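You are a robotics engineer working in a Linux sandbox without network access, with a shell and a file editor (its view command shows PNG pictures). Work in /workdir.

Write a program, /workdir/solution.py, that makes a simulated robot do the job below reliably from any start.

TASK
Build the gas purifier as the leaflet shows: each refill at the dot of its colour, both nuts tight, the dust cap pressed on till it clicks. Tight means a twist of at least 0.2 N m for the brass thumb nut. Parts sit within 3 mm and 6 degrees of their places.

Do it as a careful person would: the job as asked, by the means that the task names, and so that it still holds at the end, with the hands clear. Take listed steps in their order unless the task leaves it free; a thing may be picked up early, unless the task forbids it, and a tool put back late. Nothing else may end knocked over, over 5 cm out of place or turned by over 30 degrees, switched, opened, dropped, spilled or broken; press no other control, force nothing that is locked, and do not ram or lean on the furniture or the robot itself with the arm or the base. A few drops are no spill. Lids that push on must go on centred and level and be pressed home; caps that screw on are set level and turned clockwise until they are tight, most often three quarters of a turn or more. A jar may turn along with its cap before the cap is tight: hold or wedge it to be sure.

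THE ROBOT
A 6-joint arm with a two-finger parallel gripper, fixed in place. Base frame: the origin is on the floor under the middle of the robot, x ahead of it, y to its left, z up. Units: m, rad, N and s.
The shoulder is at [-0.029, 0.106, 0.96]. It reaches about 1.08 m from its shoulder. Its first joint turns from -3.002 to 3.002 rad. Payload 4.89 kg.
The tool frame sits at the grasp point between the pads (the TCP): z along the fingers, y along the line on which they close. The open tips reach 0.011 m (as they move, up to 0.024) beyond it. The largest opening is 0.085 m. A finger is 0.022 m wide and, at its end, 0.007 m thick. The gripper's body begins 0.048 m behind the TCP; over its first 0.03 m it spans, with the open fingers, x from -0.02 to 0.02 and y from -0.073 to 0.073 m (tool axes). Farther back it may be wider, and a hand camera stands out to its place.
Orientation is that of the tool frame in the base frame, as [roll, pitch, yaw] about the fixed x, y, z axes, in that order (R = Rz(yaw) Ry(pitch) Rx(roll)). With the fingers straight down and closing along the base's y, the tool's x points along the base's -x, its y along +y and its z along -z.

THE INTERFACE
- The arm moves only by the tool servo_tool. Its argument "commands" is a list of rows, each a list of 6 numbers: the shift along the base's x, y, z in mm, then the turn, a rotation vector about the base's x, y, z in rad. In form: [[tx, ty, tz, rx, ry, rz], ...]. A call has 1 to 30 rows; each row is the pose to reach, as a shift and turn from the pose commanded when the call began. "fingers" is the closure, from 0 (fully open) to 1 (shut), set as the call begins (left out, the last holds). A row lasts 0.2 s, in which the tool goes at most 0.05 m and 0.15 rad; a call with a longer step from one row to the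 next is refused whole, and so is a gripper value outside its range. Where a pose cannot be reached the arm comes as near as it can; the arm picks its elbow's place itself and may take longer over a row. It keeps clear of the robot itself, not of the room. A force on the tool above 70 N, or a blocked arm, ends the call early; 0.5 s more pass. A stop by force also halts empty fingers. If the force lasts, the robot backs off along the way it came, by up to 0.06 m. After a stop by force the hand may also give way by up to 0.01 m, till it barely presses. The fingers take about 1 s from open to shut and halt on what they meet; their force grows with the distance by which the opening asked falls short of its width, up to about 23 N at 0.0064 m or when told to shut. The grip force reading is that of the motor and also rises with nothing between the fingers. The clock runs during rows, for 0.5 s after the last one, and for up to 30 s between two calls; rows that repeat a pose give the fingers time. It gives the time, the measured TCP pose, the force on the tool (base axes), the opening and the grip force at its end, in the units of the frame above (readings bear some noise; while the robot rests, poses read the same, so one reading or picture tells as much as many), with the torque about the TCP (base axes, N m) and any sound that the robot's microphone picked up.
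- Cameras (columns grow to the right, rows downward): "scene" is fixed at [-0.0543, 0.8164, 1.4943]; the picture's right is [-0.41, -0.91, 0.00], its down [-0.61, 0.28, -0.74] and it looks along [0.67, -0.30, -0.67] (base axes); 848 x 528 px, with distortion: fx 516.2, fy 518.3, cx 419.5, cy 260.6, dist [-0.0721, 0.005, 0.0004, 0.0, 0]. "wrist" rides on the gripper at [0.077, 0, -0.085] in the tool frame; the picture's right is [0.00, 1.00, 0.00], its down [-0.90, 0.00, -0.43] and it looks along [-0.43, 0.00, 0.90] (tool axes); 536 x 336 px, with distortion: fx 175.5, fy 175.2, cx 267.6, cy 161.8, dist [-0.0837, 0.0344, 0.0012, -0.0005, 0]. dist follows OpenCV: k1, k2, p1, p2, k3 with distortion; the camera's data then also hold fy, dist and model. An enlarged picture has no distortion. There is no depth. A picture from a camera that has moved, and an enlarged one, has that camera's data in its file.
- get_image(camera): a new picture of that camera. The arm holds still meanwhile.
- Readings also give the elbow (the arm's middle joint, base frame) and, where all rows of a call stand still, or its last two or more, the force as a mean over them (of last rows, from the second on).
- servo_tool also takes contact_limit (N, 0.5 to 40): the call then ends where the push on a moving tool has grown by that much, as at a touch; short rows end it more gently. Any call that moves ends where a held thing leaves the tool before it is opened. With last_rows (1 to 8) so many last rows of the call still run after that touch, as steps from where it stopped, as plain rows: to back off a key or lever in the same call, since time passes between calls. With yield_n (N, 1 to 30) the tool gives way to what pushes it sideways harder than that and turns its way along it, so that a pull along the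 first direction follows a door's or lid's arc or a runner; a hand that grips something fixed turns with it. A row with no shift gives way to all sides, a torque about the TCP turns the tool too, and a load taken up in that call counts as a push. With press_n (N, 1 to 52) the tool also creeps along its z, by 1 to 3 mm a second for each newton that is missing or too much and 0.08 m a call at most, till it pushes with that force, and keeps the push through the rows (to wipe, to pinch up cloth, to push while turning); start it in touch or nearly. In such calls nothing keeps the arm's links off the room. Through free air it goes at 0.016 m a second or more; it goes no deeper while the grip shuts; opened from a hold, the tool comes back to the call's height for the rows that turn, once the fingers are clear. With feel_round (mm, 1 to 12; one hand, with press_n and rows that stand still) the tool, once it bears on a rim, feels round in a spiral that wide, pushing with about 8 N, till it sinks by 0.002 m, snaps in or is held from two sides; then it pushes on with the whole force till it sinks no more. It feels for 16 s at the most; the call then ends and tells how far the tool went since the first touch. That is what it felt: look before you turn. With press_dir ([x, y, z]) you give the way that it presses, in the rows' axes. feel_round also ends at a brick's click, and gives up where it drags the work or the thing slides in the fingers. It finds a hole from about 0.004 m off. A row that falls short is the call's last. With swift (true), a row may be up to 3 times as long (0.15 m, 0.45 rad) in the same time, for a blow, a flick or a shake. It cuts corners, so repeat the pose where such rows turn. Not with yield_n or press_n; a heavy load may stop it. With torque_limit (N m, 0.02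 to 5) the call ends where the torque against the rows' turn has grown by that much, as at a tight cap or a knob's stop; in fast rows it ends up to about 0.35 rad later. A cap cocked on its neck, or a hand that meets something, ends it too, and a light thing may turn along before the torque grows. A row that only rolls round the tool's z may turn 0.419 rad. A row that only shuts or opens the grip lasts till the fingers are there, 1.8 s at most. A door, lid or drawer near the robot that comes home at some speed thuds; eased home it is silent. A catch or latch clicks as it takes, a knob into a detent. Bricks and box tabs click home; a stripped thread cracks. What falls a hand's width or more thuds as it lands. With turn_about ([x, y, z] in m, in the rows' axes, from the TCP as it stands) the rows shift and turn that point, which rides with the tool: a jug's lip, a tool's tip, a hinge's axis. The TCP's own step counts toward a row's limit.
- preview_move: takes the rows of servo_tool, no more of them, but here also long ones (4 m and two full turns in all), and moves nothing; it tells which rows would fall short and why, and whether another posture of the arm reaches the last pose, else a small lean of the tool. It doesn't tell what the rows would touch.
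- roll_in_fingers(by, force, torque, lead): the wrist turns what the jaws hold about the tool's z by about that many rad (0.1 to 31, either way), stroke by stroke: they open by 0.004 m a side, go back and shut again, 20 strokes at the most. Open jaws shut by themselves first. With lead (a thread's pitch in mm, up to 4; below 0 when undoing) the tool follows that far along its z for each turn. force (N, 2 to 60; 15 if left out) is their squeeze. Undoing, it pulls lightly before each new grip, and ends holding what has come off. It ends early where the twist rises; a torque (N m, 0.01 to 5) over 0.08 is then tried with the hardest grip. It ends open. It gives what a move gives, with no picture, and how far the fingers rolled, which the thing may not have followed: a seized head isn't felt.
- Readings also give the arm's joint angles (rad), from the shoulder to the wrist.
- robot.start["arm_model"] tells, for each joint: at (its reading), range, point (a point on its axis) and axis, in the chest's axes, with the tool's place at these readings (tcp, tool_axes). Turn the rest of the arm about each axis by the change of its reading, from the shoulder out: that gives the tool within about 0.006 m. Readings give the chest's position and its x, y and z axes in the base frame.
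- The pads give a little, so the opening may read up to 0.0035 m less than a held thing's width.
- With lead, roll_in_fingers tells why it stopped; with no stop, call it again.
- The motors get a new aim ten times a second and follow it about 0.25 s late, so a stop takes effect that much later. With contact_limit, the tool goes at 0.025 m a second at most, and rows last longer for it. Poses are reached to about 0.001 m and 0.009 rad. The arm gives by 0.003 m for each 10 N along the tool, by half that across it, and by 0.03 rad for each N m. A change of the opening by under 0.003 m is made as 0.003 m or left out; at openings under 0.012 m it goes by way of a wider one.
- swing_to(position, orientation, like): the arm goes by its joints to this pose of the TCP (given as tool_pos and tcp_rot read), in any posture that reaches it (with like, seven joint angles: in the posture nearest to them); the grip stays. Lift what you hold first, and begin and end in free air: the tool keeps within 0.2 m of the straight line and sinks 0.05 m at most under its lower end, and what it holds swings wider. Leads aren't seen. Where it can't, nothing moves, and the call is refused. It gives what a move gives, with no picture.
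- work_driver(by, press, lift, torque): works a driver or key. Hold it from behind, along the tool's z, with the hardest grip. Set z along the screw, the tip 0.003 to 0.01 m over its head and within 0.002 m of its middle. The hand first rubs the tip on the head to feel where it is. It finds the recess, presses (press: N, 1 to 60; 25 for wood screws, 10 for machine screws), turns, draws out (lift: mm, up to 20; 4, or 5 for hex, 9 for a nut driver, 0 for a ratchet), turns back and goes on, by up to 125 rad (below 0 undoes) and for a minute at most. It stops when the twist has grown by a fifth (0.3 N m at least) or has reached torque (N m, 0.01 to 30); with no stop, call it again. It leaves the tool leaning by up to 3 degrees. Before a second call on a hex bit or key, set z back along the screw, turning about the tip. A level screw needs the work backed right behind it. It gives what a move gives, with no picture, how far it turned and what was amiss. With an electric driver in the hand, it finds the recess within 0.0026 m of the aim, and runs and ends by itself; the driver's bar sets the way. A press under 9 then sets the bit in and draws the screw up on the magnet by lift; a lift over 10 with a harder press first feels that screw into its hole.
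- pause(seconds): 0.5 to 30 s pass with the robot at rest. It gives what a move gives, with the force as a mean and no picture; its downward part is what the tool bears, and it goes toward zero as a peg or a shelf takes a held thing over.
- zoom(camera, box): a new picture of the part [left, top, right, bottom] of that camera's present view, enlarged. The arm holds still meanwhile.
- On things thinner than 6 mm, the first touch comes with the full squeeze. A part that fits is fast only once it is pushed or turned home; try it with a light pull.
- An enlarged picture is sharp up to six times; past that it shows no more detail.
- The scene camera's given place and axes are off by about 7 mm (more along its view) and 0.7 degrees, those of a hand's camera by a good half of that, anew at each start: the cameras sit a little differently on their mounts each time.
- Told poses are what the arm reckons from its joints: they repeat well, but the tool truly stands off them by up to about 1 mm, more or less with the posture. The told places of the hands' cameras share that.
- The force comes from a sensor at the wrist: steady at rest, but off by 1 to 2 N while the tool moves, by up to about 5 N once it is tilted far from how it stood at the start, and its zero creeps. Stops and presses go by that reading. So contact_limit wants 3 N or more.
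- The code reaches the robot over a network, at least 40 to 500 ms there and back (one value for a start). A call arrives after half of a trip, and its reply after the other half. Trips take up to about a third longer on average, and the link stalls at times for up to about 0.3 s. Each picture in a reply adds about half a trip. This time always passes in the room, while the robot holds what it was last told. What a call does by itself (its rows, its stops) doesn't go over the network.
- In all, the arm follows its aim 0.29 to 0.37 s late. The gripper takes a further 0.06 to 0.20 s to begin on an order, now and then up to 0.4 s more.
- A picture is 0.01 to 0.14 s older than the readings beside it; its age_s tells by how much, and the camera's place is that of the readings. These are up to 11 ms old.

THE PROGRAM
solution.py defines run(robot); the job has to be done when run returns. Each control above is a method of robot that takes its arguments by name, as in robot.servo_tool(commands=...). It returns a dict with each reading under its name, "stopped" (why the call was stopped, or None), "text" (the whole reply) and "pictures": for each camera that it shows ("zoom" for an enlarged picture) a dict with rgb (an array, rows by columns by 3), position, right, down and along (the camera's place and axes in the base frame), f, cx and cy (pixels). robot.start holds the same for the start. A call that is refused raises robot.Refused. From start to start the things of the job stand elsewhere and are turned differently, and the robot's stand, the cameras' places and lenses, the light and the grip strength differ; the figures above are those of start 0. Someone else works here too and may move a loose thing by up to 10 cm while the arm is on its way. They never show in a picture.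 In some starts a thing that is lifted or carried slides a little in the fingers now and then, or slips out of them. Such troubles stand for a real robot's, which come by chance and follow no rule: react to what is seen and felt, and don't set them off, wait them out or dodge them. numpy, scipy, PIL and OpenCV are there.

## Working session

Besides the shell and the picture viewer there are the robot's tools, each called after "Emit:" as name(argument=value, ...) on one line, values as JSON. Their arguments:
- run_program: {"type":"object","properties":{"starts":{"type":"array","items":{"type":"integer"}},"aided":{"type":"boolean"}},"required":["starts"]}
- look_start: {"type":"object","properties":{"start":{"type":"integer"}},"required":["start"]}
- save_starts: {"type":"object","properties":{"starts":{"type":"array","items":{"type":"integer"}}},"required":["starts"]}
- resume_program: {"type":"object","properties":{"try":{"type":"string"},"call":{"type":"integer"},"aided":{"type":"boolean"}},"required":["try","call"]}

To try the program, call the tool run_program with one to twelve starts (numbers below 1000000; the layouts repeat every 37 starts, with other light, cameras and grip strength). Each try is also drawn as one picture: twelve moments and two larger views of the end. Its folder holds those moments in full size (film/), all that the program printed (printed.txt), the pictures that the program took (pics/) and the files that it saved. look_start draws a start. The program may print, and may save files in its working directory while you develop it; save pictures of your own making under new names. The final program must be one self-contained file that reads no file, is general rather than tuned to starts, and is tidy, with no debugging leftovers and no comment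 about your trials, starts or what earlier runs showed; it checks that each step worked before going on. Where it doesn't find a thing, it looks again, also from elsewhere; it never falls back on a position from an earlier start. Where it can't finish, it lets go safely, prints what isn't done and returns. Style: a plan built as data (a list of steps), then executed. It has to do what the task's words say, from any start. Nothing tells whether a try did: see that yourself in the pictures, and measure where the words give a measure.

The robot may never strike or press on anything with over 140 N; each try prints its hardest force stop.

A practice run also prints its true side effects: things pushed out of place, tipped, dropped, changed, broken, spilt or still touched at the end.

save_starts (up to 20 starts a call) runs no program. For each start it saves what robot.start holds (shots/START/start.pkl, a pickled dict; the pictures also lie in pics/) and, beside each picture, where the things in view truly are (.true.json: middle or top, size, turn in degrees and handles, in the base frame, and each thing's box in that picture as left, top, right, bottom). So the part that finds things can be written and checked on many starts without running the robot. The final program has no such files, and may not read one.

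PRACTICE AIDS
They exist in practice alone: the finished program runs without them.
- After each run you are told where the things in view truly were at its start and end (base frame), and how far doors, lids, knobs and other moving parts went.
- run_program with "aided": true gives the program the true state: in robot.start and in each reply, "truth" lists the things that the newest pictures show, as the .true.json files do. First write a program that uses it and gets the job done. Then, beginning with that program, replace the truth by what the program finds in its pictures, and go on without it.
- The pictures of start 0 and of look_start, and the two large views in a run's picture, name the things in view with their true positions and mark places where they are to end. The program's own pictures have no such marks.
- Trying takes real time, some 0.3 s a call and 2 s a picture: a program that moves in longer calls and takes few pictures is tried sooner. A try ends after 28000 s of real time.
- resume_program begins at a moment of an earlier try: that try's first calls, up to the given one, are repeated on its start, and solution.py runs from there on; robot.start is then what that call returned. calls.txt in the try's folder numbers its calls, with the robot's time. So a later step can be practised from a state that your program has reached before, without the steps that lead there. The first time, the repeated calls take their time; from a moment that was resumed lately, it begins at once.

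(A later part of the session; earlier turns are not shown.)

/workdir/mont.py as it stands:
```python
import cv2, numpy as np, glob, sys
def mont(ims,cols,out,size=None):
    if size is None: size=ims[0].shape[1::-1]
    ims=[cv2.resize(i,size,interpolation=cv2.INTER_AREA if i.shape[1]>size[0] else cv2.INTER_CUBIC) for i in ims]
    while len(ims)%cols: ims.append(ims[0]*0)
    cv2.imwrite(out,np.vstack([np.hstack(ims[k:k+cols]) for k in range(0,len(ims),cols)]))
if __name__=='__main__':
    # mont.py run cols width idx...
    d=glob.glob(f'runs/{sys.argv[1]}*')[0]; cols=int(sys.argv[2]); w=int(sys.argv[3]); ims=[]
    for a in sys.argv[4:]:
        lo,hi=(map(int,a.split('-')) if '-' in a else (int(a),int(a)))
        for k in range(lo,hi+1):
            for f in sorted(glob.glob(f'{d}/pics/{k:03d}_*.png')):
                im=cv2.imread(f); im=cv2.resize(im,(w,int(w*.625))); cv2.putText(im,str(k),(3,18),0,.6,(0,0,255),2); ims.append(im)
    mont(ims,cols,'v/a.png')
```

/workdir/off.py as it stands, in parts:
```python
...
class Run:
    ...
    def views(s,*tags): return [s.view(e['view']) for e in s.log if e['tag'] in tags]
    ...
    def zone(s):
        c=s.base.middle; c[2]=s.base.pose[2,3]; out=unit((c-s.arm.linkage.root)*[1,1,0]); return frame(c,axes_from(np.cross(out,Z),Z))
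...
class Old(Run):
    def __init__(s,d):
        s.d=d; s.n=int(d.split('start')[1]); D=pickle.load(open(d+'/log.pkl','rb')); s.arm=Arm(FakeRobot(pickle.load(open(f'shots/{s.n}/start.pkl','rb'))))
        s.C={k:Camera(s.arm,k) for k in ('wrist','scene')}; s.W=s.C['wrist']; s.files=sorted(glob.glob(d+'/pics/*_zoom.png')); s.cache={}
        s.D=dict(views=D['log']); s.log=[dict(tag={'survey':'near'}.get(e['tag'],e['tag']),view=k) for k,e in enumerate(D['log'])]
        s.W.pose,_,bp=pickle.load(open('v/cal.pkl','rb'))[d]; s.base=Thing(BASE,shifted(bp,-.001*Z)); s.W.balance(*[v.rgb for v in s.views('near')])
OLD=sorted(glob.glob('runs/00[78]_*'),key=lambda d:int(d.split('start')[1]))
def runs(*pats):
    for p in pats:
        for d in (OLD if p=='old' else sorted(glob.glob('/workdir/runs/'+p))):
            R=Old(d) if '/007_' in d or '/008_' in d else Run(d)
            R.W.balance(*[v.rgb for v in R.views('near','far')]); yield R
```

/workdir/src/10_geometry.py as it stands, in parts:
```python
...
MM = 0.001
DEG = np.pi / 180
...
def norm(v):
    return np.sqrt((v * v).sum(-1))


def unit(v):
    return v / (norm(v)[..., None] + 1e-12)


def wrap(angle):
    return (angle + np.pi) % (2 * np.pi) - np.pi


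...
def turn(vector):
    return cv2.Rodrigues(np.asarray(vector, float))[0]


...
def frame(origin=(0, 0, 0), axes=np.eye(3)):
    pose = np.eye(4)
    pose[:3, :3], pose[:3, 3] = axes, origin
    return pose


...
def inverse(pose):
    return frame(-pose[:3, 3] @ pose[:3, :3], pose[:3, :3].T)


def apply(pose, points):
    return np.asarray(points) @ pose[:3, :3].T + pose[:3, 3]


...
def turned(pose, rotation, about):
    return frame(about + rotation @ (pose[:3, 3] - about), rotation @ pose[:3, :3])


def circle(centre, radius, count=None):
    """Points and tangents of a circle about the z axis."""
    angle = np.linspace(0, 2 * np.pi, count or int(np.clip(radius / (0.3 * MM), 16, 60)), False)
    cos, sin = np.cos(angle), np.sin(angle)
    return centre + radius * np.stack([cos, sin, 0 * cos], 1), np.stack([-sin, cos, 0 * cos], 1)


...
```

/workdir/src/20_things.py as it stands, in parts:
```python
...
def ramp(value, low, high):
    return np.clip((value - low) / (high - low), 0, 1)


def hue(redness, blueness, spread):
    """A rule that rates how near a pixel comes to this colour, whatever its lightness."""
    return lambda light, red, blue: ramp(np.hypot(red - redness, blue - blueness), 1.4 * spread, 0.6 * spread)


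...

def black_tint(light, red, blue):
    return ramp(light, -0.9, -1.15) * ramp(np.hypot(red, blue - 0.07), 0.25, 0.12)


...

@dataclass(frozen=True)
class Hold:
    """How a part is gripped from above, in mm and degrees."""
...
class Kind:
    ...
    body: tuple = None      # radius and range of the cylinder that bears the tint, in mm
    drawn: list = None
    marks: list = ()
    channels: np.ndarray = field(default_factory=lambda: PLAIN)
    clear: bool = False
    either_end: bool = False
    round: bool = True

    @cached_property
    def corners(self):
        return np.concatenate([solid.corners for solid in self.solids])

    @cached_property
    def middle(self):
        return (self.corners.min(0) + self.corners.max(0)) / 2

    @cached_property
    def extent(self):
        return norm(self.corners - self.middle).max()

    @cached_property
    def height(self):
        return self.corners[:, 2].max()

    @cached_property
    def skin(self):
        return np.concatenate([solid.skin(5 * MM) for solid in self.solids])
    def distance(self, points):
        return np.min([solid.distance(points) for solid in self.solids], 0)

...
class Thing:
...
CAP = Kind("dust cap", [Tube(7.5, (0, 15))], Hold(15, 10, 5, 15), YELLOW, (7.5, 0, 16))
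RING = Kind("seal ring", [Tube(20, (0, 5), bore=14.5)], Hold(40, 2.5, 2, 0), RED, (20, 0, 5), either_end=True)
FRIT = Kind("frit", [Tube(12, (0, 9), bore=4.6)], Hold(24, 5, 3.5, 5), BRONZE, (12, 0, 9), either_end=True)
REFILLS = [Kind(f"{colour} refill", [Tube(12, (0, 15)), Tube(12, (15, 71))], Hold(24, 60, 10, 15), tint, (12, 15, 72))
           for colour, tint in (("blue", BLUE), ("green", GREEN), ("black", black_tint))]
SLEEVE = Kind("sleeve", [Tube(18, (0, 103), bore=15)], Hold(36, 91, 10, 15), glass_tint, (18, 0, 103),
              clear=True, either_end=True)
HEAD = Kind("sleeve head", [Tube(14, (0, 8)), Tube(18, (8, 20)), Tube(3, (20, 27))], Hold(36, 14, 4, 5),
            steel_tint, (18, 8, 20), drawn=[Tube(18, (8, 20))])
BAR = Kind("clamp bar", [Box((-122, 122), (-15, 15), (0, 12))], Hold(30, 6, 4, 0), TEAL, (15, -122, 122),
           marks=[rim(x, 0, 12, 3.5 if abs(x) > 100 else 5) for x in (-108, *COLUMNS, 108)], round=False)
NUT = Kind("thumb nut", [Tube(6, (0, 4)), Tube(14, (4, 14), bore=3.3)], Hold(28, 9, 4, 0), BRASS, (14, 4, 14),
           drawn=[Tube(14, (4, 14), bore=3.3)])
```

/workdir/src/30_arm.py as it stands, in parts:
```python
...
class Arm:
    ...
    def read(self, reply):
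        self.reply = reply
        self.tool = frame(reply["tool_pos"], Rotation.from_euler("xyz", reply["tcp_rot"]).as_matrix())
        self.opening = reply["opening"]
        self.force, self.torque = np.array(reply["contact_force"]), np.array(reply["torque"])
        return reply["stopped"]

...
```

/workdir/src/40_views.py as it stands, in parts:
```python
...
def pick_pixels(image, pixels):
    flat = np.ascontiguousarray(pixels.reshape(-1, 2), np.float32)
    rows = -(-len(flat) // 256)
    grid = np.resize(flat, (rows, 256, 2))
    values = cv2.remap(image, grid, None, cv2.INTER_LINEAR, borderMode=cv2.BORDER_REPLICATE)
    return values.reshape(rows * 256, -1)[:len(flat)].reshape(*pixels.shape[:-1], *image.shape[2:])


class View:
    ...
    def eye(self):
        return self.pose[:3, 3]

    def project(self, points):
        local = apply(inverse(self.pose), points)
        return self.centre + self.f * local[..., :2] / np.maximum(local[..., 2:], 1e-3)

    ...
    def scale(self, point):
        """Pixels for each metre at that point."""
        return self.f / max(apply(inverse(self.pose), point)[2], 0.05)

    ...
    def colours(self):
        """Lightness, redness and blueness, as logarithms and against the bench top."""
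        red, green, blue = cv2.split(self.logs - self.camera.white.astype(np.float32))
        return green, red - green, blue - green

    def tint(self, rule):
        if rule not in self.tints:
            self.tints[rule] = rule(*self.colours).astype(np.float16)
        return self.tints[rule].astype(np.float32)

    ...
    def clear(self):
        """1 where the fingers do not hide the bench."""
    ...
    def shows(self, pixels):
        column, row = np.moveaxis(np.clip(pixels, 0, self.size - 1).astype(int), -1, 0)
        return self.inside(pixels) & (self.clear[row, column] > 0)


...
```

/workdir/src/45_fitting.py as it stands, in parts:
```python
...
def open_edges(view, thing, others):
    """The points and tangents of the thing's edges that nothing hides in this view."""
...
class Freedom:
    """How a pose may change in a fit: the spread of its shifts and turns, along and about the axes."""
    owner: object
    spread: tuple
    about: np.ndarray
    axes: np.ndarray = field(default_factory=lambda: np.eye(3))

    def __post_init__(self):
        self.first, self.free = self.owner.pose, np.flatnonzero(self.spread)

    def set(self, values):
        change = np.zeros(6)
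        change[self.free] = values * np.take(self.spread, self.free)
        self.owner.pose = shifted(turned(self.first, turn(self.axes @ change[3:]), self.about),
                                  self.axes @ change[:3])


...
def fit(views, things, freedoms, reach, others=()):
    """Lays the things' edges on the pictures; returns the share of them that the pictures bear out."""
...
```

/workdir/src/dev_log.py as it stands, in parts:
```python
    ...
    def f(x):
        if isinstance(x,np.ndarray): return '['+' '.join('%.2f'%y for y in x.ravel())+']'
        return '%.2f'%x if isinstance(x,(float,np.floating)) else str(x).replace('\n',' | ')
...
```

View /workdir/v/a.png

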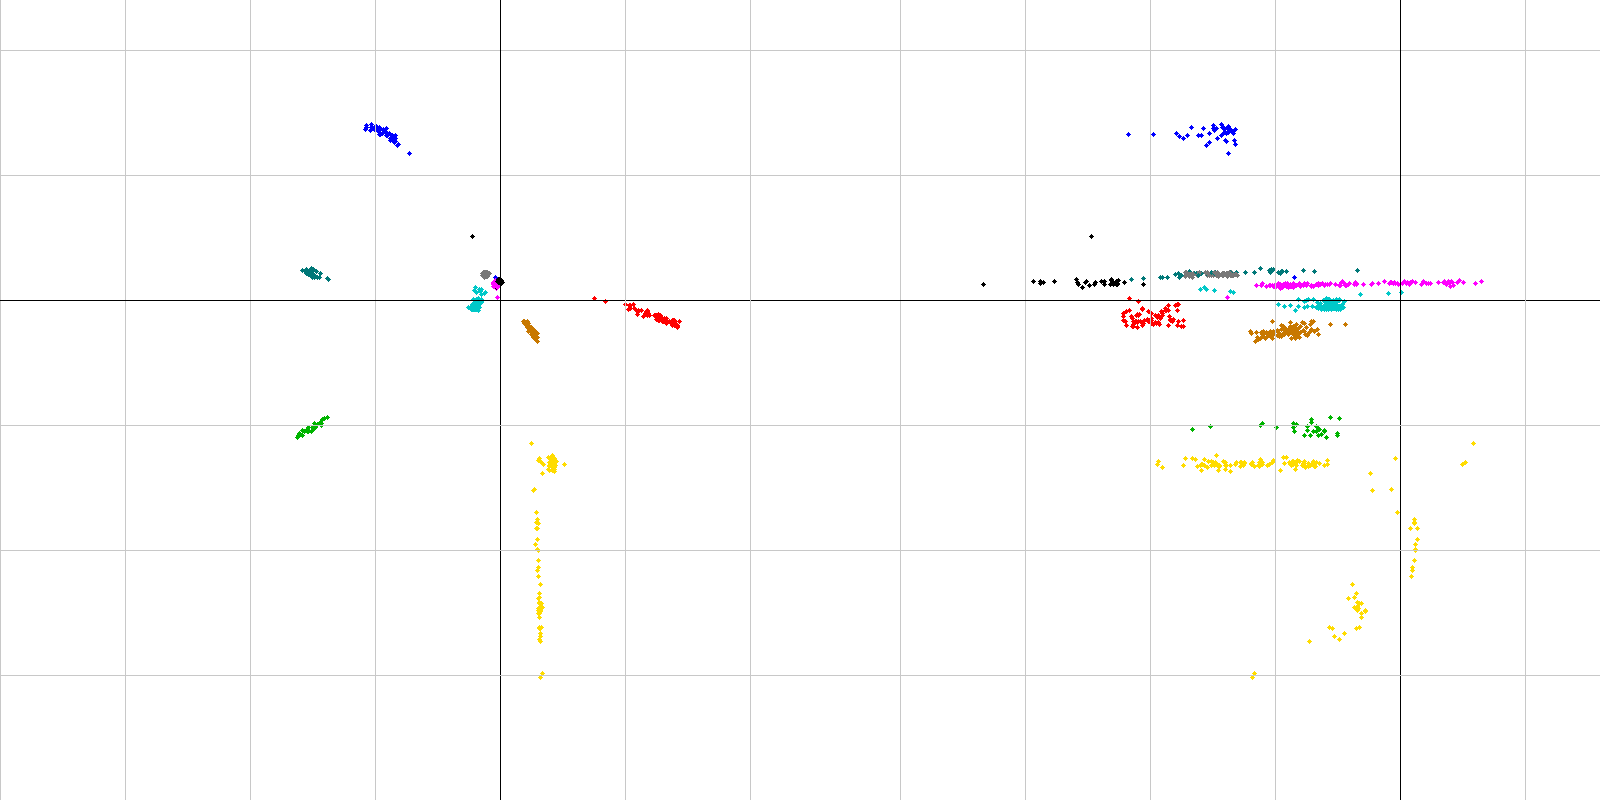

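```bash
cd /workdir && python3 - <<'E'
s=open('src/20_things.py').read()
a=s.index('def hue('); b=s.index('def black_tint')
s=s[:a]+'''def hue(angle, spread, weakest, strongest=9):
    """A rule that rates a pixel by the angle and the strength of its redness and blueness."""
    def rule(light, red, blue):
        off, strength = np.abs(wrap(np.arctan2(blue, red) - angle * DEG)) / DEG, np.hypot(red, blue)
        return (ramp(off, 1.3 * spread, 0.7 * spread) * ramp(strength, 0.7 * weakest, 1.3 * weakest)
                * ramp(strength, 1.15 * strongest, 0.85 * strongest))
    return rule


BLUE, GREEN, TEAL, RED = hue(122, 22, 0.35), hue(215, 20, 0.33), hue(170, 18, 0.35), hue(-6, 18, 0.35)
BRONZE, BRASS, YELLOW = hue(-45, 28, 0.09, 0.42), hue(-70, 16, 0.36, 0.92), hue(-82, 12, 0.82)


'''+s[b:]
s=s.replace('''    @cached_property
    def skin(self):''','''    @cached_property
    def axis(self):
        return Z if self.round else X

    @cached_property
    def centre(self):
        """The middle of the tinted body."""
        return self.middle + (np.mean(self.body[1:]) * MM - self.middle @ self.axis) * self.axis

    @cached_property
    def skin(self):''')
open('src/20_things.py','w').write(s)
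s=open('off.py').read().replace("pickle.load(open('v/cal.pkl','rb'))[d]","pickle.load(open('v/cal.pkl','rb'))[d.replace('/workdir/','')]")
open('off.py','w').write(s)
E
cat > src/62_search.py <<'E'


class Chart:
    """A level grid of cells, about the origin of a frame on the bench top."""

    def __init__(self, pose, half, cell=2.5 * MM):
        self.size = (2 * np.array(half) / cell).astype(int)
        self.cell, self.pose = cell, pose @ frame([-half[0], -half[1], 0])

    def point(self, row, column, height=0.0):
        return apply(self.pose, np.stack([column * self.cell, row * self.cell, height + 0 * row], -1))

    def layer(self, view, image, height):
        """The picture as it falls on the grid at that height, and where it does."""
        corners = np.array([(0, 0), (0, 1), (1, 1), (1, 0)]) * 20
        local = apply(inverse(view.pose), self.point(*corners.T, height))
        lens = np.array([[view.f, 0, view.centre[0]], [0, view.f, view.centre[1]], [0, 0, 1]])
        warp = lens @ np.stack([(local[1] - local[0]) / 20, (local[3] - local[0]) / 20, local[0]], 1)
        return [cv2.warpPerspective(source, warp, tuple(self.size), flags=cv2.INTER_LINEAR | cv2.WARP_INVERSE_MAP)
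                for source in (image, view.clear.astype(np.float32))]

    def agreed(self, views, image_of, height):
        """What the views agree on at that height: their mean, less their scatter."""
        values, shown = np.array([self.layer(view, image_of(view), height) for view in views]).swapaxes(0, 1)
        count = shown.sum(0)
        mean = (values * shown).sum(0) / np.maximum(count, 1)
        scatter = np.sqrt(((values - mean) ** 2 * shown).sum(0) / np.maximum(count, 1))
        return (mean - 0.5 * scatter) * (count > min(len(views), 2) - 0.1)


def outline(kind, centres, axes, eye):
    """Points a little inside and a little outside the tinted body's outline, for many poses at once."""
    radius, half = kind.body[0] * MM, (kind.body[2] - kind.body[1]) / 2 * MM
    sight = unit(centres - eye)
    side = unit(np.cross(axes, sight) + 1e-6)
    along = np.cross(sight, side)
    angle = np.linspace(0, 2 * np.pi, 14, False) + np.pi / 14
    rungs = np.linspace(-0.8, 0.8, int(half / (9 * MM)))
    cos = np.r_[np.cos(angle), 0 * rungs, 0 * rungs][:, None]
    sin = np.r_[np.sin(angle), np.ones_like(rungs), -np.ones_like(rungs)][:, None]
    ends = np.r_[np.sign(np.cos(angle)), rungs, rungs][:, None]
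    squash = np.abs((axes * sight).sum(1))[:, None, None] * kind.round
    spine = centres[:, None] + half * ends * axes[:, None]
    border = spine + radius * (squash * cos * along[:, None] + sin * side[:, None])
    outward = unit(cos * along[:, None] + squash * sin * side[:, None] + (cos == 0) * sin * side[:, None])
    inside = [border - 2.5 * MM * outward]
    if kind is not RING:
        inside.append(0.5 * inside[0] + 0.5 * (0.3 * centres[:, None] + 0.7 * spine))
    return np.concatenate(inside, 1), border + 3 * MM * outward


def contrast(kind, views, centres, axes):
    """By how much the tint inside the outline exceeds that around it, as a mean over the views."""
    total, count = np.zeros(len(centres)), np.zeros(len(centres))
    for view in views:
        means, weight = [], 1
        for points in outline(kind, centres, axes, view.eye):
            pixels = view.project(points)
            shown = view.shows(pixels)
            means.append((pick_pixels(view.tint(kind.tint), pixels) * shown).sum(1) / (shown.sum(1) + 1e-6))
            weight = weight * ramp(shown.mean(1), 0.3, 0.9)
        total, count = total + weight * (means[0] - 0.8 * means[1]), count + weight
    return total / np.maximum(count, min(len(views), 2) * 0.6)


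def resting_poses(kind, values, top):
    """Centres and axes for rows of (x, y, height of the lowest point, heading, tilt)."""
    axes = Rotation.from_euler("yz", values[:, [4, 3]]).as_matrix()
    sunk = (axes[:, 2] @ (kind.corners - kind.centre).T).min(1)
    return np.c_[values[:, :2], top + values[:, 2] - sunk], axes


def climb(kind, views, start, spread, top, highest):
    """Hill climbing on the contrast, by ever narrower random tries."""
    chance, best, spread = np.random.default_rng(0), np.array(start, float), np.array(spread)
    for narrow in (1, 0.7, 0.45, 0.3, 0.18):
        tries = best + narrow * spread * np.r_[np.zeros((1, 5)), chance.normal(size=(89, 5))]
        tries[:, 2] = np.clip(tries[:, 2], 0, highest)
        centres, axes = resting_poses(kind, tries, top)
        scores = contrast(kind, views, centres, axes @ kind.axis)
        order = np.argsort(-scores)
        best = tries[order[:5]].mean(0)
    centres, axes = resting_poses(kind, best[None], top)
    return scores[order[:3]].mean(), frame(centres[0] - axes[0] @ kind.centre, axes[0])


def explain(kind, views, seed, top, highest):
    """The pose near the seed, standing or lying, that best explains the tint."""
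    reach = 0.25 * kind.extent + 2 * MM
    found = []
    if kind.round:
        score, pose = climb(kind, views, (*seed[:2], 6 * MM, 0, 0), (reach, reach, highest / 3, 0, 0), top, highest)
        found.append((score + 0.04, pose))
    tilts = (90, 50) if kind.height > 0.05 else (90, 35) if kind.round else (0,)
    starts = np.array([(*seed[:2], 2 * MM, yaw * DEG, tilt * DEG) for yaw in range(0, 360, 15) for tilt in tilts])
    centres, axes = resting_poses(kind, starts, top)
    start = starts[np.argmax(contrast(kind, views, centres, axes @ kind.axis))]
    found.append(climb(kind, views, start, (reach, reach, highest / 4, 0.2, 0.3) if kind.round
                       else (reach, reach, highest / 4, 0.06, 0.03), top, highest))
    return max(found, key=lambda pair: pair[0])


def seeds(kind, views, chart, highest):
    """Points where the views agree on a patch of the kind's tint, the plainest first."""
    radius = kind.body[0] * MM
    heights = np.arange(min(radius, kind.centre[2]), kind.centre[2] + highest, 12 * MM)
    maps = []
    for height in heights:
        agreed = chart.agreed(views, lambda view: view.tint(kind.tint), height)
        width = (radius if kind.round else 3 * radius) / chart.cell
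        maps.append(cv2.GaussianBlur(agreed, (0, 0), 0.7 * width) - cv2.GaussianBlur(agreed, (0, 0), 1.6 * width))
    best, level = np.max(maps, 0), np.argmax(maps, 0)
    rows, columns = np.nonzero((best == ndimage.maximum_filter(best, int(2 * width) + 1)) & (best > 0.03))
    order = np.argsort(-best[rows, columns])
    return chart.point(rows, columns, heights[level[rows, columns]])[order]


def loose_freedom(thing, shift, lift, tilt):
    """How a thing on the bench may differ from its pose so far."""
    turns = (tilt, tilt, 0) if thing.kind.round else (tilt / 4, tilt / 4, tilt / 2)
    return [Freedom(thing, (shift, shift, lift, 0, 0, 0), thing.middle),]


def sharpen(thing, views, others, shift=2 * MM, lift=2 * MM, tilt=0.05):
    """Fits a thing's edges; returns the share of them that is borne out."""
    axes = thing.pose[:3, :3]
    turns = (tilt, tilt, 0) if thing.kind.round else (tilt / 2, tilt / 4, tilt / 2)
    freedom = Freedom(thing, (shift, shift, lift, *turns), thing.middle, np.eye(3), axes)
    return fit(views, [thing], [freedom], 2.5 * MM, others)


def overlap(a, b):
    return a.kind.distance(apply(inverse(a.pose) @ b.pose, 0.7 * b.kind.skin + 0.3 * b.kind.middle)).min() < 0


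def find_parts(kind, count, views, chart, known, highest=16 * MM):
    """Up to that many things of the kind that are none of the known ones, with their scores."""
    top, found = chart.pose[2, 3], []
    fresh = [seed for seed in seeds(kind, views, chart, highest)
             if all(thing.kind.distance(apply(inverse(thing.pose), seed)) > 4 * MM for thing in known)]
    for seed in fresh[:count + 5]:
        near = [view for view in views if view.shows(view.project(seed))]
        score, pose = explain(kind, near, seed, top, highest)
        if score > 0.15:
            tries = [Thing(kind, pose)]
            if kind.round and not kind.either_end and (pose[2, 2] < 0.8):
                tries.append(Thing(kind, turned(pose, turn(np.pi * pose[:3, 1]), apply(pose, kind.centre))))
            shares = [sharpen(thing, near, known) for thing in tries]
            found.append((score, max(shares), tries[np.argmax(shares)], shares))
    return found
E
python3 - <<'E'
s=open('/workdir/src/45_fitting.py').read()
s=s.replace('''    """How a pose may change in a fit: the spread of its shifts and turns, along and about the axes."""
    owner: object
    spread: tuple
    about: np.ndarray
    axes: np.ndarray = field(default_factory=lambda: np.eye(3))
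''','''    """How a pose may change in a fit: the spread of three shifts and of three turns about a point."""
    owner: object
    spread: tuple
    about: np.ndarray
    shift_axes: np.ndarray = field(default_factory=lambda: np.eye(3))
    turn_axes: np.ndarray = field(default_factory=lambda: np.eye(3))
''').replace("turn(self.axes @ change[3:])","turn(self.turn_axes @ change[3:])").replace("self.axes @ change[:3]","self.shift_axes @ change[:3]")
open('/workdir/src/45_fitting.py','w').write(s)
s=open('/workdir/src/20_things.py').read().replace("@dataclass(frozen=True)\nclass Hold","@dataclass(frozen=True)\nclass Hold")
s=open('/workdir/src/62_search.py').read()
a=s.index('def loose_freedom'); b=s.index('def sharpen'); s=s[:a]+s[b:]
open('/workdir/src/62_search.py','w').write(s)
E
cat > v/t5.py <<'E'
exec(open('off.py').read())
ORDER=[(BAR,1),(RING,3),(CAP,1),(NUT,2),(FRIT,3),(REFILLS[0],1),(REFILLS[1],1),(REFILLS[2],1),(HEAD,3),(SLEEVE,3)]
TN={'seal ring':'red','frit':'bro','blue refill':'blu','green refill':'gre','black refill':'bla','sleeve':'cle','sleeve head':'sle'}
for R in runs(*sys.argv[1:]):
    V=R.views('near','far'); ch=Chart(R.zone,(.62,.33)); known=[R.base]; print('==',R.n)
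    for kind,n in ORDER:
        t=time.time(); F=sorted(find_parts(kind,n,V,ch,known),key=lambda f:-f[0]); out=[]; got=0
        for sc,sh,th,shs in F:
            if any(overlap(k,th) for k in known): continue
            T=[np.array(x['centre']) for x in R.truth if x['name'][:3]==TN.get(kind.name)]
            e=min([norm(c-th.middle) for c in T],default=-.001)*1000
            out.append('%s%.2f/%s e%.1f z%.1f t%.0f'%('' if got<n else '~',sc,'|'.join('%.2f'%x for x in shs),e,(th.corners[:,2].min()-R.zone[2,3])*1000,np.arccos(th.pose[2,2])/DEG))
            if got<n: known.append(th); got+=1
        print(kind.name[:10].ljust(10),'%.1fs'%(time.time()-t),'; '.join(out[:n+2]))
E
python3 v/t5.py 011_start8 011_start3
```

```text
== 8
clamp bar  1.1s 0.69/0.55 e-1.0 z2.4 t3
seal ring  0.7s 1.04/0.83 e2.2 z14.8 t2; 1.04/0.83 e1.8 z14.9 t1; 1.04/0.87 e1.7 z14.5 t1
dust cap   0.7s 0.77/0.89 e-1.0 z7.0 t1; ~0.22/0.19 e-1.0 z2.4 t1; ~0.21/0.29 e-1.0 z2.8 t1
thumb nut  1.4s 1.01/0.65 e-1.0 z0.6 t1; 0.96/0.76 e-1.0 z5.2 t3
frit       1.1s 1.03/0.81 e2.6 z13.2 t2; 1.02/0.81 e2.2 z12.4 t3; 1.02/0.82 e2.1 z12.9 t2; ~0.30/0.41 e347.8 z-1.1 t88
blue refil 1.1s 1.03/0.67 e1.3 z7.4 t2; ~0.54/0.36|0.42 e787.8 z7.4 t127
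green refi 1.3s 0.78/0.45|0.35 e10.3 z0.2 t103
black refi 4.0s 0.81/0.67|0.50 e1.6 z1.3 t50; ~0.32/0.21|0.13 e294.1 z0.5 t46; ~0.31/0.17|0.22 e296.9 z15.1 t139
sleeve hea 2.7s 0.90/0.80 e1.9 z7.5 t2; 0.89/0.80 e2.3 z7.9 t2; 0.89/0.80 e2.3 z8.1 t2; ~0.38/0.15|0.13 e815.7 z4.4 t95; ~0.35/0.20 e745.1 z4.9 t1
sleeve     3.7s 0.77/0.32 e3.4 z0.9 t0; 0.74/0.31 e3.2 z0.3 t1; 0.72/0.29 e2.8 z-0.2 t2; ~0.23/0.37 e138.2 z6.8 t61; ~0.23/0.19 e131.9 z5.5 t92
== 3
clamp bar  1.1s 0.92/0.66 e-1.0 z3.3 t1; ~0.15/0.20 e-1.0 z0.8 t3
seal ring  0.7s 1.04/0.70 e1.5 z14.0 t1; 1.04/0.74 e1.4 z14.2 t1; 1.04/0.72 e1.5 z13.7 t1
dust cap   0.6s 0.79/0.89 e-1.0 z7.5 t1; ~0.25/0.14 e-1.0 z4.8 t0; ~0.21/0.21 e-1.0 z5.8 t1
thumb nut  0.9s 0.99/0.77 e-1.0 z4.9 t2; 0.95/0.80 e-1.0 z5.7 t1
frit       1.8s 1.02/0.79 e0.9 z11.7 t2; 1.02/0.79 e0.7 z12.0 t2; 1.01/0.78 e0.8 z11.8 t2; ~0.26/0.27 e199.7 z3.4 t101
blue refil 1.4s 1.03/0.61 e2.2 z6.5 t2; ~0.43/0.27|0.20 e803.0 z1.3 t48
green refi 1.1s 1.03/0.69 e2.9 z6.6 t1
black refi 3.3s 0.78/0.35 e9.6 z-1.8 t3; ~0.29/0.17|0.12 e343.5 z2.4 t48; ~0.27/0.14|0.16 e375.8 z12.9 t135
sleeve hea 2.8s 0.96/0.79 e1.5 z7.7 t3; 0.94/0.80 e1.4 z7.7 t3; 0.92/0.58 e3.9 z6.1 t32; ~0.34/0.17 e774.8 z-2.2 t2; ~0.31/0.13 e787.3 z2.1 t0
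sleeve     4.0s 0.75/0.62 e1.3 z-0.8 t89; 0.70/0.33 e2.2 z0.4 t1; 0.68/0.28 e2.0 z-0.6 t0; ~0.26/0.41 e231.9 z5.7 t43; ~0.22/0.22 e202.4 z4.3 t98
```

```bash
cd /workdir && cat >> off.py <<'E'
def patch(view,things,size=.12,px=240,others=()):
    c=view.project(things[0].middle); k=px/(size*view.scale(things[0].middle)); A=np.array([[k,0,px/2-k*c[0]],[0,k,px/2-k*c[1]]])
    im=cv2.warpAffine(view.rgb[...,::-1],A,(px,px),flags=cv2.INTER_CUBIC)
    for t in things:
        p,_=open_edges(view,t,others)
        for u in view.project(apply(t.pose,p)): cv2.circle(im,tuple(np.rint((u-c)*k+px/2).astype(int).tolist()),0,(255,0,255),-1)
    return im
E
cat > v/t6.py <<'E'
exec(open('off.py').read())
ims=[]
for d,kind in (('011_start8',REFILLS[1]),('011_start3',REFILLS[2]),('011_start8',SLEEVE),('011_start8',BAR)):
    R=next(runs(d)); V=R.views('near','far'); ch=Chart(R.zone,(.62,.33))
    th=sorted(find_parts(kind,1,V,ch,[R.base]),key=lambda f:-f[0])[0][2]
    S=[v for v in V if v.shows(v.project(th.middle))]; S=(S*6)[:6]
    ims+=[patch(v,[th],2.6*kind.extent,320) for v in S]
mont(ims,6,'v/a.png')
E
python3 v/t6.py
```

```text
(no output)
```

View /workdir/v/a.png

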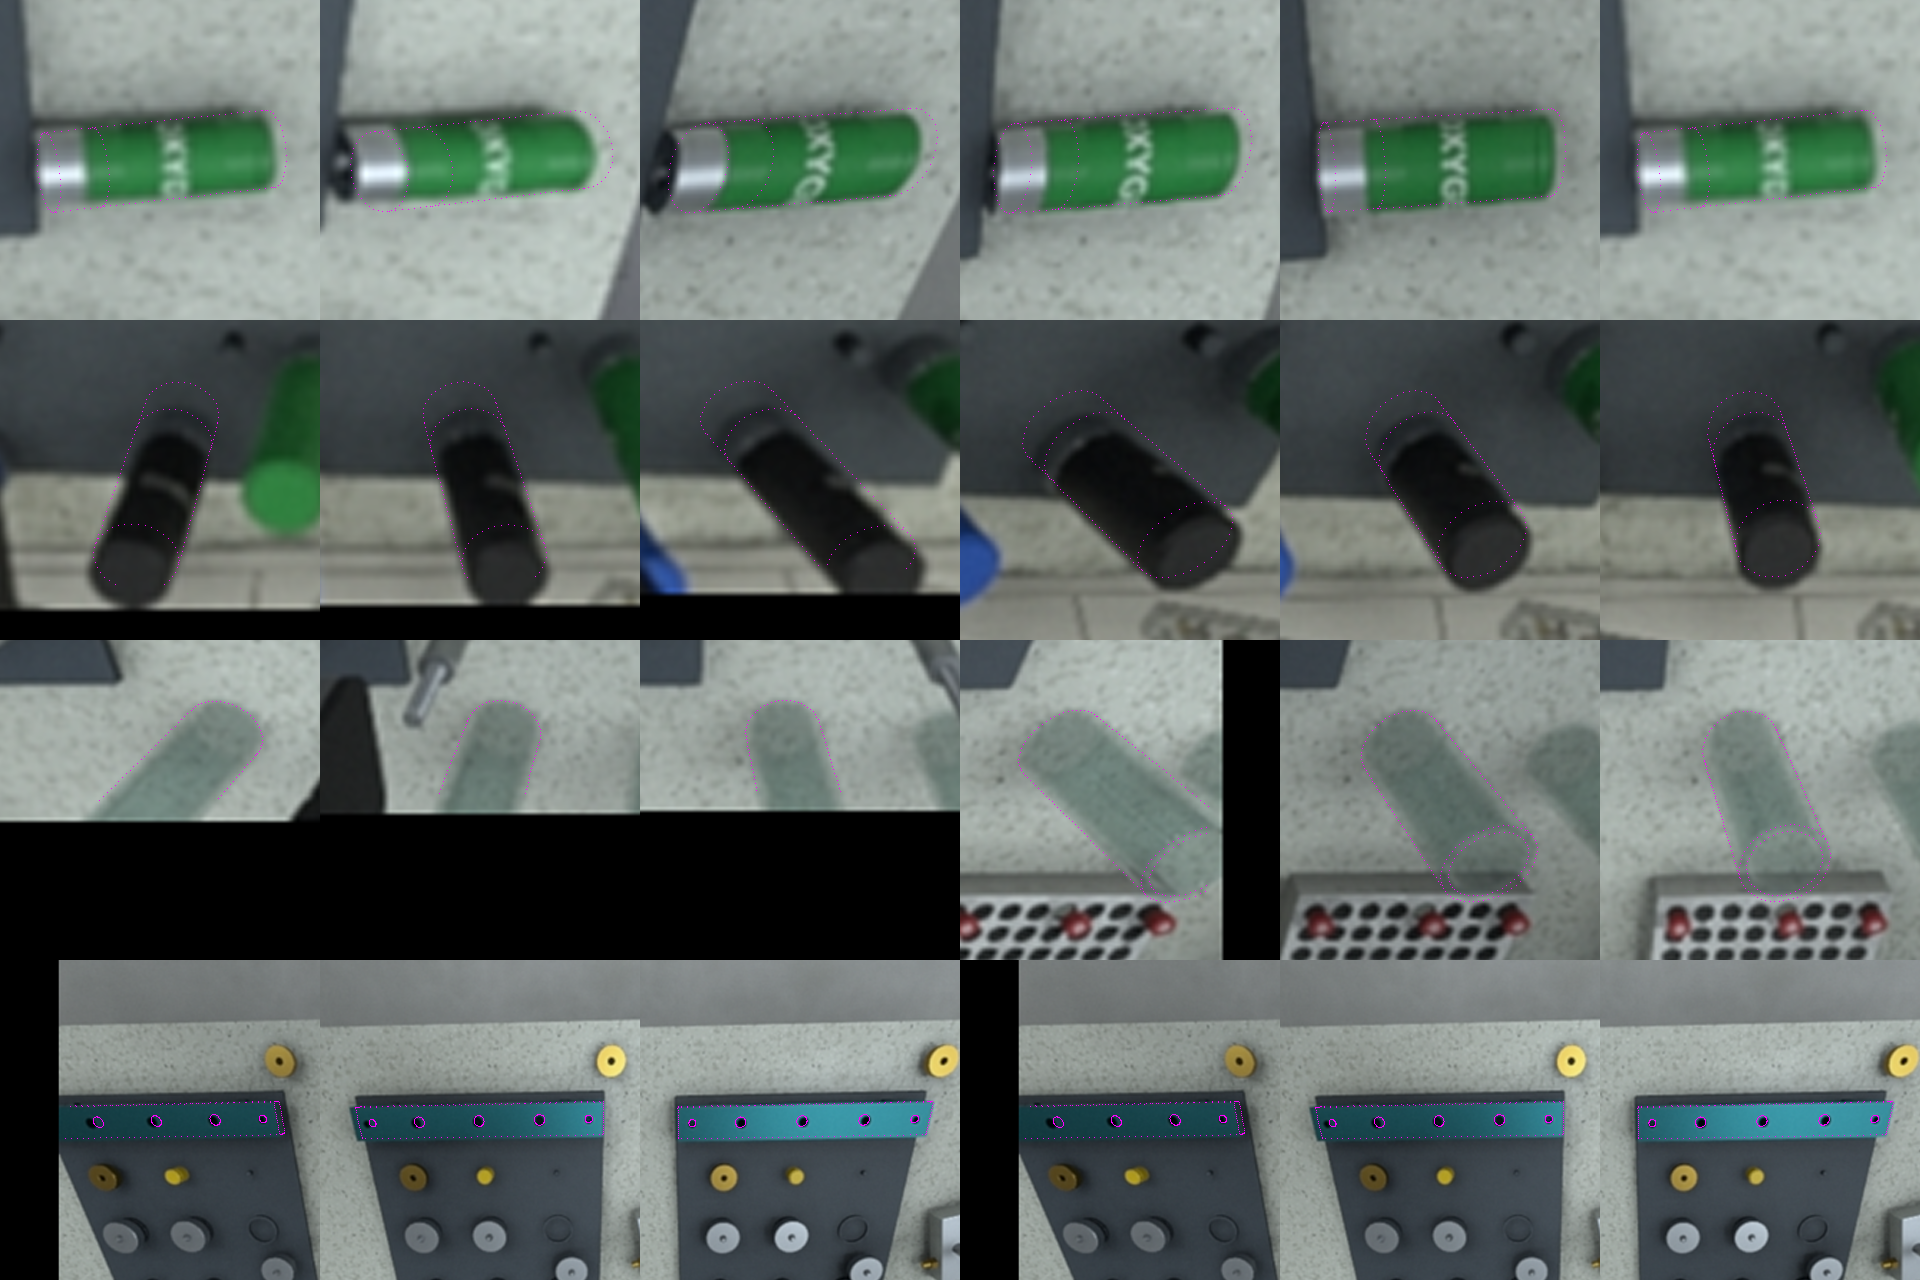

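```bash
cd /workdir && python3 - <<'E'
s=open('src/62_search.py').read()
a=s.index('def climb('); b=s.index('def seeds(')
s=s[:a]+'''def climb(kind, views, start, spread, top, highest):
    """Hill climbing on the contrast, by random tries that gather where the best ones lay."""
    chance, mean, shape = np.random.default_rng(0), np.array(start, float), np.diag(spread)
    for _ in range(3 * np.count_nonzero(spread) - 3):
        tries = mean + chance.normal(size=(70, len(shape))) @ shape
        tries[:, 2] = np.clip(tries[:, 2], 0, highest)
        centres, axes = resting_poses(kind, tries, top)
        scores = contrast(kind, views, centres, axes @ kind.axis)
        best = np.argsort(-scores)[:10]
        shape = np.r_[0.55 * shape, 0.27 * (tries[best] - mean)]
        mean = tries[best].mean(0)
    centres, axes = resting_poses(kind, mean[None], top)
    return scores[best].mean(), frame(centres[0] - axes[0] @ kind.centre, axes[0])


def guesses(kind, views, seed, top, highest):
    """Poses near the seed, standing and lying, that explain the tint, with their contrast."""
    reach = 0.2 * min(kind.extent, 60 * MM) + 2 * MM
    found = []
    if kind.round:
        found.append(climb(kind, views, (*seed[:2], highest / 2, 0, 0), (reach, reach, highest / 3, 0, 0), top, highest))
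    tilts = (90, 50) if kind.height > 0.05 else (90, 35) if kind.round else (0,)
    starts = np.array([(*seed[:2], 2 * MM, yaw * DEG, tilt * DEG) for yaw in range(0, 360, 15) for tilt in tilts])
    centres, axes = resting_poses(kind, starts, top)
    start = starts[np.argmax(contrast(kind, views, centres, axes @ kind.axis))]
    found.append(climb(kind, views, start, (reach, reach, highest / 3, *((0.2, 0.25) if kind.round else (0.06, 0.02))), top, highest))
    score, pose = found[-1]
    if kind.round and not kind.either_end and pose[2, 2] < 0.8:
        found.append((score, turned(pose, turn(np.pi * pose[:3, 1]), apply(pose, kind.centre))))
    return found


'''+s[b:]
a=s.index('def sharpen(')
s=s[:a]+'''def sharpen(thing, views, others, shift=3 * MM, lift=3 * MM, tilt=0.08):
    """Fits a thing's edges; returns the share of them that is borne out."""
    turns = (tilt, tilt, 0) if thing.kind.round else (tilt / 2, tilt / 4, 0.04)
    freedom = Freedom(thing, (shift, shift, lift, *turns), thing.middle, turn_axes=thing.pose[:3, :3])
    return fit(views, [thing], [freedom], 2.5 * MM, others)


def upright(thing):
    return thing.pose[2, 2] > np.cos(0.2 * DEG)


def overlap(a, b):
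    return a.kind.distance(apply(inverse(a.pose) @ b.pose, 0.7 * b.kind.skin + 0.3 * b.kind.middle)).min() < 0


def rate(thing, views):
    kind = thing.kind
    return contrast(kind, views, apply(thing.pose, kind.centre)[None], (thing.pose[:3, :3] @ kind.axis)[None])[0]


def find_parts(kind, count, views, chart, known, highest=18 * MM):
    """Up to that many things of the kind that are none of the known ones, with their scores."""
    top, found = chart.pose[2, 3], []
    fresh = [seed for seed in seeds(kind, views, chart, highest)
             if all(thing.kind.distance(apply(inverse(thing.pose), seed)) > 4 * MM for thing in known)]
    for seed in fresh[:count + 3]:
        near = [view for view in views if view.shows(view.project(seed))]
        rated = []
        for score, pose in guesses(kind, near, seed, top, highest):
            if score > 0.25:
                thing = Thing(kind, pose)
                standing = kind.round and upright(thing)
                share = sharpen(thing, near, known, tilt=0 if standing else 0.08)
                score = rate(thing, near)
                rated.append((score + share + 0.08 * standing, score, share, thing))
        if rated:
            found.append((*max(rated, key=lambda entry: entry[0]), [r[0] for r in rated]))
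    return found
'''
open('src/62_search.py','w').write(s)
s=open('v/t5.py').read()
s=s.replace("for sc,sh,th,shs in F:","for tot,sc,sh,th,shs in F:").replace("'%s%.2f/%s e%.1f z%.1f t%.0f'%('' if got<n else '~',sc,","'%s%.2f+%.2f(%s) e%.1f z%.1f t%.0f'%('' if got<n else '~',sc,sh,").replace("out[:n+2]","out[:n+1]")
open('v/t5.py','w').write(s)
E
python3 v/t5.py '011_*'
```

```text
== 22
clamp bar  1.5s 0.92+0.64(1.57) e-1.0 z3.2 t1
seal ring  0.9s 1.00+0.90(1.98|1.88) e1.4 z15.5 t0; 1.00+0.89(1.97|1.89) e1.7 z16.0 t0; 1.00+0.85(1.93|1.83) e1.9 z16.2 t0
dust cap   0.6s 0.72+0.87(1.67|1.64) e-1.0 z7.3 t0
thumb nut  1.8s 0.92+0.78(1.78|1.49) e-1.0 z7.0 t0; 0.95+0.82(1.76|1.77) e-1.0 z5.7 t13
frit       2.5s 0.97+0.80(1.85|1.56) e1.6 z13.6 t0; 0.97+0.79(1.84|1.79) e1.3 z13.2 t0; 0.97+0.77(1.82|1.55) e1.5 z13.0 t0; ~0.34+0.32(0.60|0.66) e88.0 z0.8 t87
blue refil 3.9s 0.78+0.55(0.77|1.23|1.32) e5.3 z1.2 t94; ~0.54+0.40(0.59|0.94|0.79) e668.8 z-1.1 t55
green refi 1.1s 0.96+0.71(1.75|1.69) e1.7 z7.1 t0
black refi 3.0s 0.72+0.48(1.28|1.25) e13.6 z-5.9 t0; ~0.22+0.44(0.66|0.62) e606.9 z15.3 t49
sleeve hea 3.2s 0.85+0.81(1.75|1.54) e0.7 z8.3 t0; 0.81+0.83(1.72|1.55) e0.5 z8.2 t0; 0.79+0.79(1.66|1.40|1.40) e1.4 z8.2 t0; ~0.45+0.33(0.62|0.68|0.78) e728.1 z-0.6 t102
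sleeve     3.5s 0.70+0.47(0.53|1.17) e1.2 z-2.1 t89; 0.65+0.40(1.14|1.10) e2.2 z0.8 t0; 0.51+0.41(1.00|0.87) e3.7 z-1.2 t0; ~0.27+0.22(0.57|0.48) e95.2 z1.7 t0
== 24
clamp bar  1.1s 0.93+0.49(1.42) e-1.0 z9.6 t5
seal ring  0.9s 1.00+0.91(1.99|1.91) e1.5 z14.5 t0; 1.00+0.89(1.97|1.90) e1.4 z14.4 t0; 1.00+0.86(1.94|1.85) e1.3 z14.2 t0
dust cap   0.6s 0.68+0.89(1.57|1.57) e-1.0 z6.3 t11
thumb nut  1.3s 0.98+0.82(1.88|1.56|1.62) e-1.0 z7.0 t0; 0.68+0.81(1.56|1.42) e-1.0 z7.4 t0
frit       1.8s 0.97+0.79(1.85|1.53) e2.3 z11.5 t0; 0.97+0.77(1.82|1.78) e2.2 z11.6 t0; 0.97+0.75(1.80|1.55) e2.1 z12.2 t0
blue refil 2.3s 0.71+0.62(0.64|1.29|1.32) e12.9 z-4.9 t86; ~0.56+0.25(0.67|0.80|0.79) e696.3 z-1.4 t89
green refi 1.2s 0.97+0.73(1.69|1.70) e3.3 z4.7 t1
black refi 3.5s 0.54+0.50(0.80|1.04|1.01) e3.9 z-0.7 t83; ~0.60+0.33(0.68|0.93) e596.2 z18.3 t31
sleeve hea 3.3s 0.88+0.80(1.76|1.54|1.53) e1.7 z8.9 t0; 0.83+0.82(1.73|1.42) e1.8 z8.4 t0; 0.96+0.68(1.60|1.63) e5.9 z9.2 t25; ~0.46+0.16(0.57|0.61|0.60) e324.7 z17.5 t75
sleeve     3.5s 0.65+0.35(1.07|1.00) e2.4 z1.2 t0; 0.64+0.33(1.05|0.99) e2.6 z1.2 t0; 0.50+0.36(0.94|0.77) e2.7 z5.1 t0
== 3
clamp bar  1.0s 0.95+0.65(1.60) e-1.0 z6.2 t1
seal ring  1.0s 1.00+0.76(1.84|1.74) e1.3 z14.6 t0; 1.00+0.74(1.82|1.72) e1.4 z14.4 t0; 1.00+0.70(1.78|1.69) e1.5 z14.3 t0
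dust cap   0.6s 0.74+0.89(1.72|1.69) e-1.0 z7.8 t0
thumb nut  1.3s 0.90+0.79(1.76|1.56|1.60) e-1.0 z5.7 t0; 0.94+0.72(1.74|1.54) e-1.0 z5.0 t0
frit       2.5s 0.97+0.78(1.84|1.60) e0.8 z12.3 t0; 0.97+0.77(1.83|1.73) e0.8 z12.3 t0; 0.97+0.77(1.83|1.56) e0.8 z12.2 t0; ~0.23+0.27(0.50) e199.3 z0.7 t107
blue refil 1.4s 0.93+0.59(1.59|1.58) e2.4 z6.8 t0; ~0.49+0.41(0.90|0.86) e822.2 z-0.7 t56
green refi 1.3s 0.94+0.68(1.70|1.66) e2.7 z7.1 t0
black refi 2.3s 0.72+0.33(1.14|1.12) e12.5 z-4.6 t0; ~0.26+0.42(0.68|0.68) e642.9 z15.7 t55
sleeve hea 3.2s 0.87+0.80(1.75|1.68) e1.4 z8.7 t0; 0.87+0.78(1.73|1.59) e1.4 z8.6 t0; 0.84+0.79(1.71|1.62) e1.6 z8.9 t0; ~0.30+0.28(0.53|0.58|0.50) e784.5 z0.0 t45
sleeve     3.4s 0.78+0.62(0.36|1.40) e3.4 z-3.5 t90; 0.66+0.33(1.06|1.02) e2.6 z1.1 t0; 0.65+0.28(1.01|0.95) e2.0 z-0.6 t0; ~0.21+0.19(0.40) e191.5 z3.1 t111
== 8
clamp bar  1.3s 0.87+0.58(1.45) e-1.0 z16.5 t3
seal ring  0.9s 1.00+0.88(1.96|1.87) e1.8 z15.1 t0; 1.00+0.83(1.91|1.83) e1.8 z15.2 t0; 1.00+0.83(1.91|1.82) e2.3 z15.5 t0
dust cap   0.7s 0.73+0.87(1.68|1.67) e-1.0 z7.3 t0
thumb nut  1.8s 0.88+0.74(1.71|1.64) e-1.0 z5.6 t0; 0.94+0.63(1.64|1.65) e-1.0 z0.9 t0
frit       1.8s 0.98+0.82(1.88|1.81) e2.0 z13.1 t0; 0.98+0.81(1.87|1.68) e2.7 z13.8 t0; 0.98+0.77(1.83|1.79) e1.9 z12.6 t0; ~0.26+0.38(0.64) e348.3 z-2.3 t85
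blue refil 1.9s 0.95+0.66(1.69|1.68) e1.3 z6.4 t0; ~0.53+0.43(0.57|0.91|0.96) e788.9 z6.2 t127
green refi 1.9s 0.83+0.61(0.72|1.40|1.45) e14.6 z-9.4 t62
black refi 2.9s 0.82+0.69(1.00|1.34|1.51) e1.0 z-3.0 t34; ~0.30+0.40(0.46|0.70) e267.3 z9.2 t134
sleeve hea 2.8s 0.84+0.79(1.72|1.55) e1.9 z8.2 t0; 0.81+0.80(1.69|1.53) e2.2 z8.3 t0; 0.80+0.79(1.67|1.46) e2.2 z8.6 t0; ~0.31+0.18(0.57|0.53|0.55) e743.2 z7.7 t0
sleeve     3.5s 0.72+0.32(1.12|1.05) e3.4 z0.9 t0; 0.69+0.30(1.07|1.07) e3.5 z0.8 t0; 0.68+0.28(1.04|0.99) e4.3 z1.9 t0
```

```bash
cd /workdir && cat > v/t6.py <<'E'
exec(open('off.py').read())
ims=[]
for d,kind in (('011_start3',REFILLS[2]),('011_start22',REFILLS[2]),('011_start24',REFILLS[2])):
    R=next(runs(d)); V=R.views('near','far'); ch=Chart(R.zone,(.62,.33))
    sd=seeds(kind,V,ch,.018)[0]; S=[v for v in V if v.shows(v.project(sd))]
    G=guesses(kind,S,sd,R.zone[2,3],.018); print([(round(g[0],2),np.round(g[1][:3,3]*1000)) for g in G],[t for t in R.truth if t['name'][:3]=='bla'])
    th=Thing(kind,G[0 if d!='011_start24' else 1][1]); S=(S*6)[1:7:2]
    for v in S:
        ims.append(patch(v,[th],2.6*kind.extent,300)); v.rgb=np.dstack([np.clip((v.colours[0]+2)*160,0,255)]*2+[v.tint(black_tint)*255]).astype(np.uint8); ims.append(patch(v,[th],2.6*kind.extent,300))
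mont(ims,6,'v/a.png')
E
python3 v/t6.py
```

```text
[(np.float64(0.74), array([414., 757., 751.])), (np.float64(0.75), array([412., 754., 752.]))] [{'name': 'black hydrocarbon refill', 'centre': [0.416, 0.759, 0.794], 'size': [0.024, 0.024, 0.072], 'yaw': -137.0, 'tilt': 0, 'foot_top_z': [0.758, 0.83], 'box': [208, 335, 233, 374]}]
[(np.float64(0.75), array([350., 759., 751.])), (np.float64(0.76), array([350., 757., 751.]))] [{'name': 'black hydrocarbon refill', 'centre': [0.35, 0.76, 0.794], 'size': [0.024, 0.024, 0.072], 'yaw': -45.0, 'tilt': 0, 'foot_top_z': [0.758, 0.83], 'box': [321, 195, 334, 224]}]
[(np.float64(0.41), array([939., 617., 768.])), (np.float64(0.59), array([968., 633., 773.]))] [{'name': 'black hydrocarbon refill', 'centre': [0.402, 0.838, 0.767], 'size': [0.024, 0.024, 0.072], 'yaw': -60.0, 'tilt': 82, 'foot_top_z': [0.745, 0.788], 'box': [440, 170, 466, 183]}]
```

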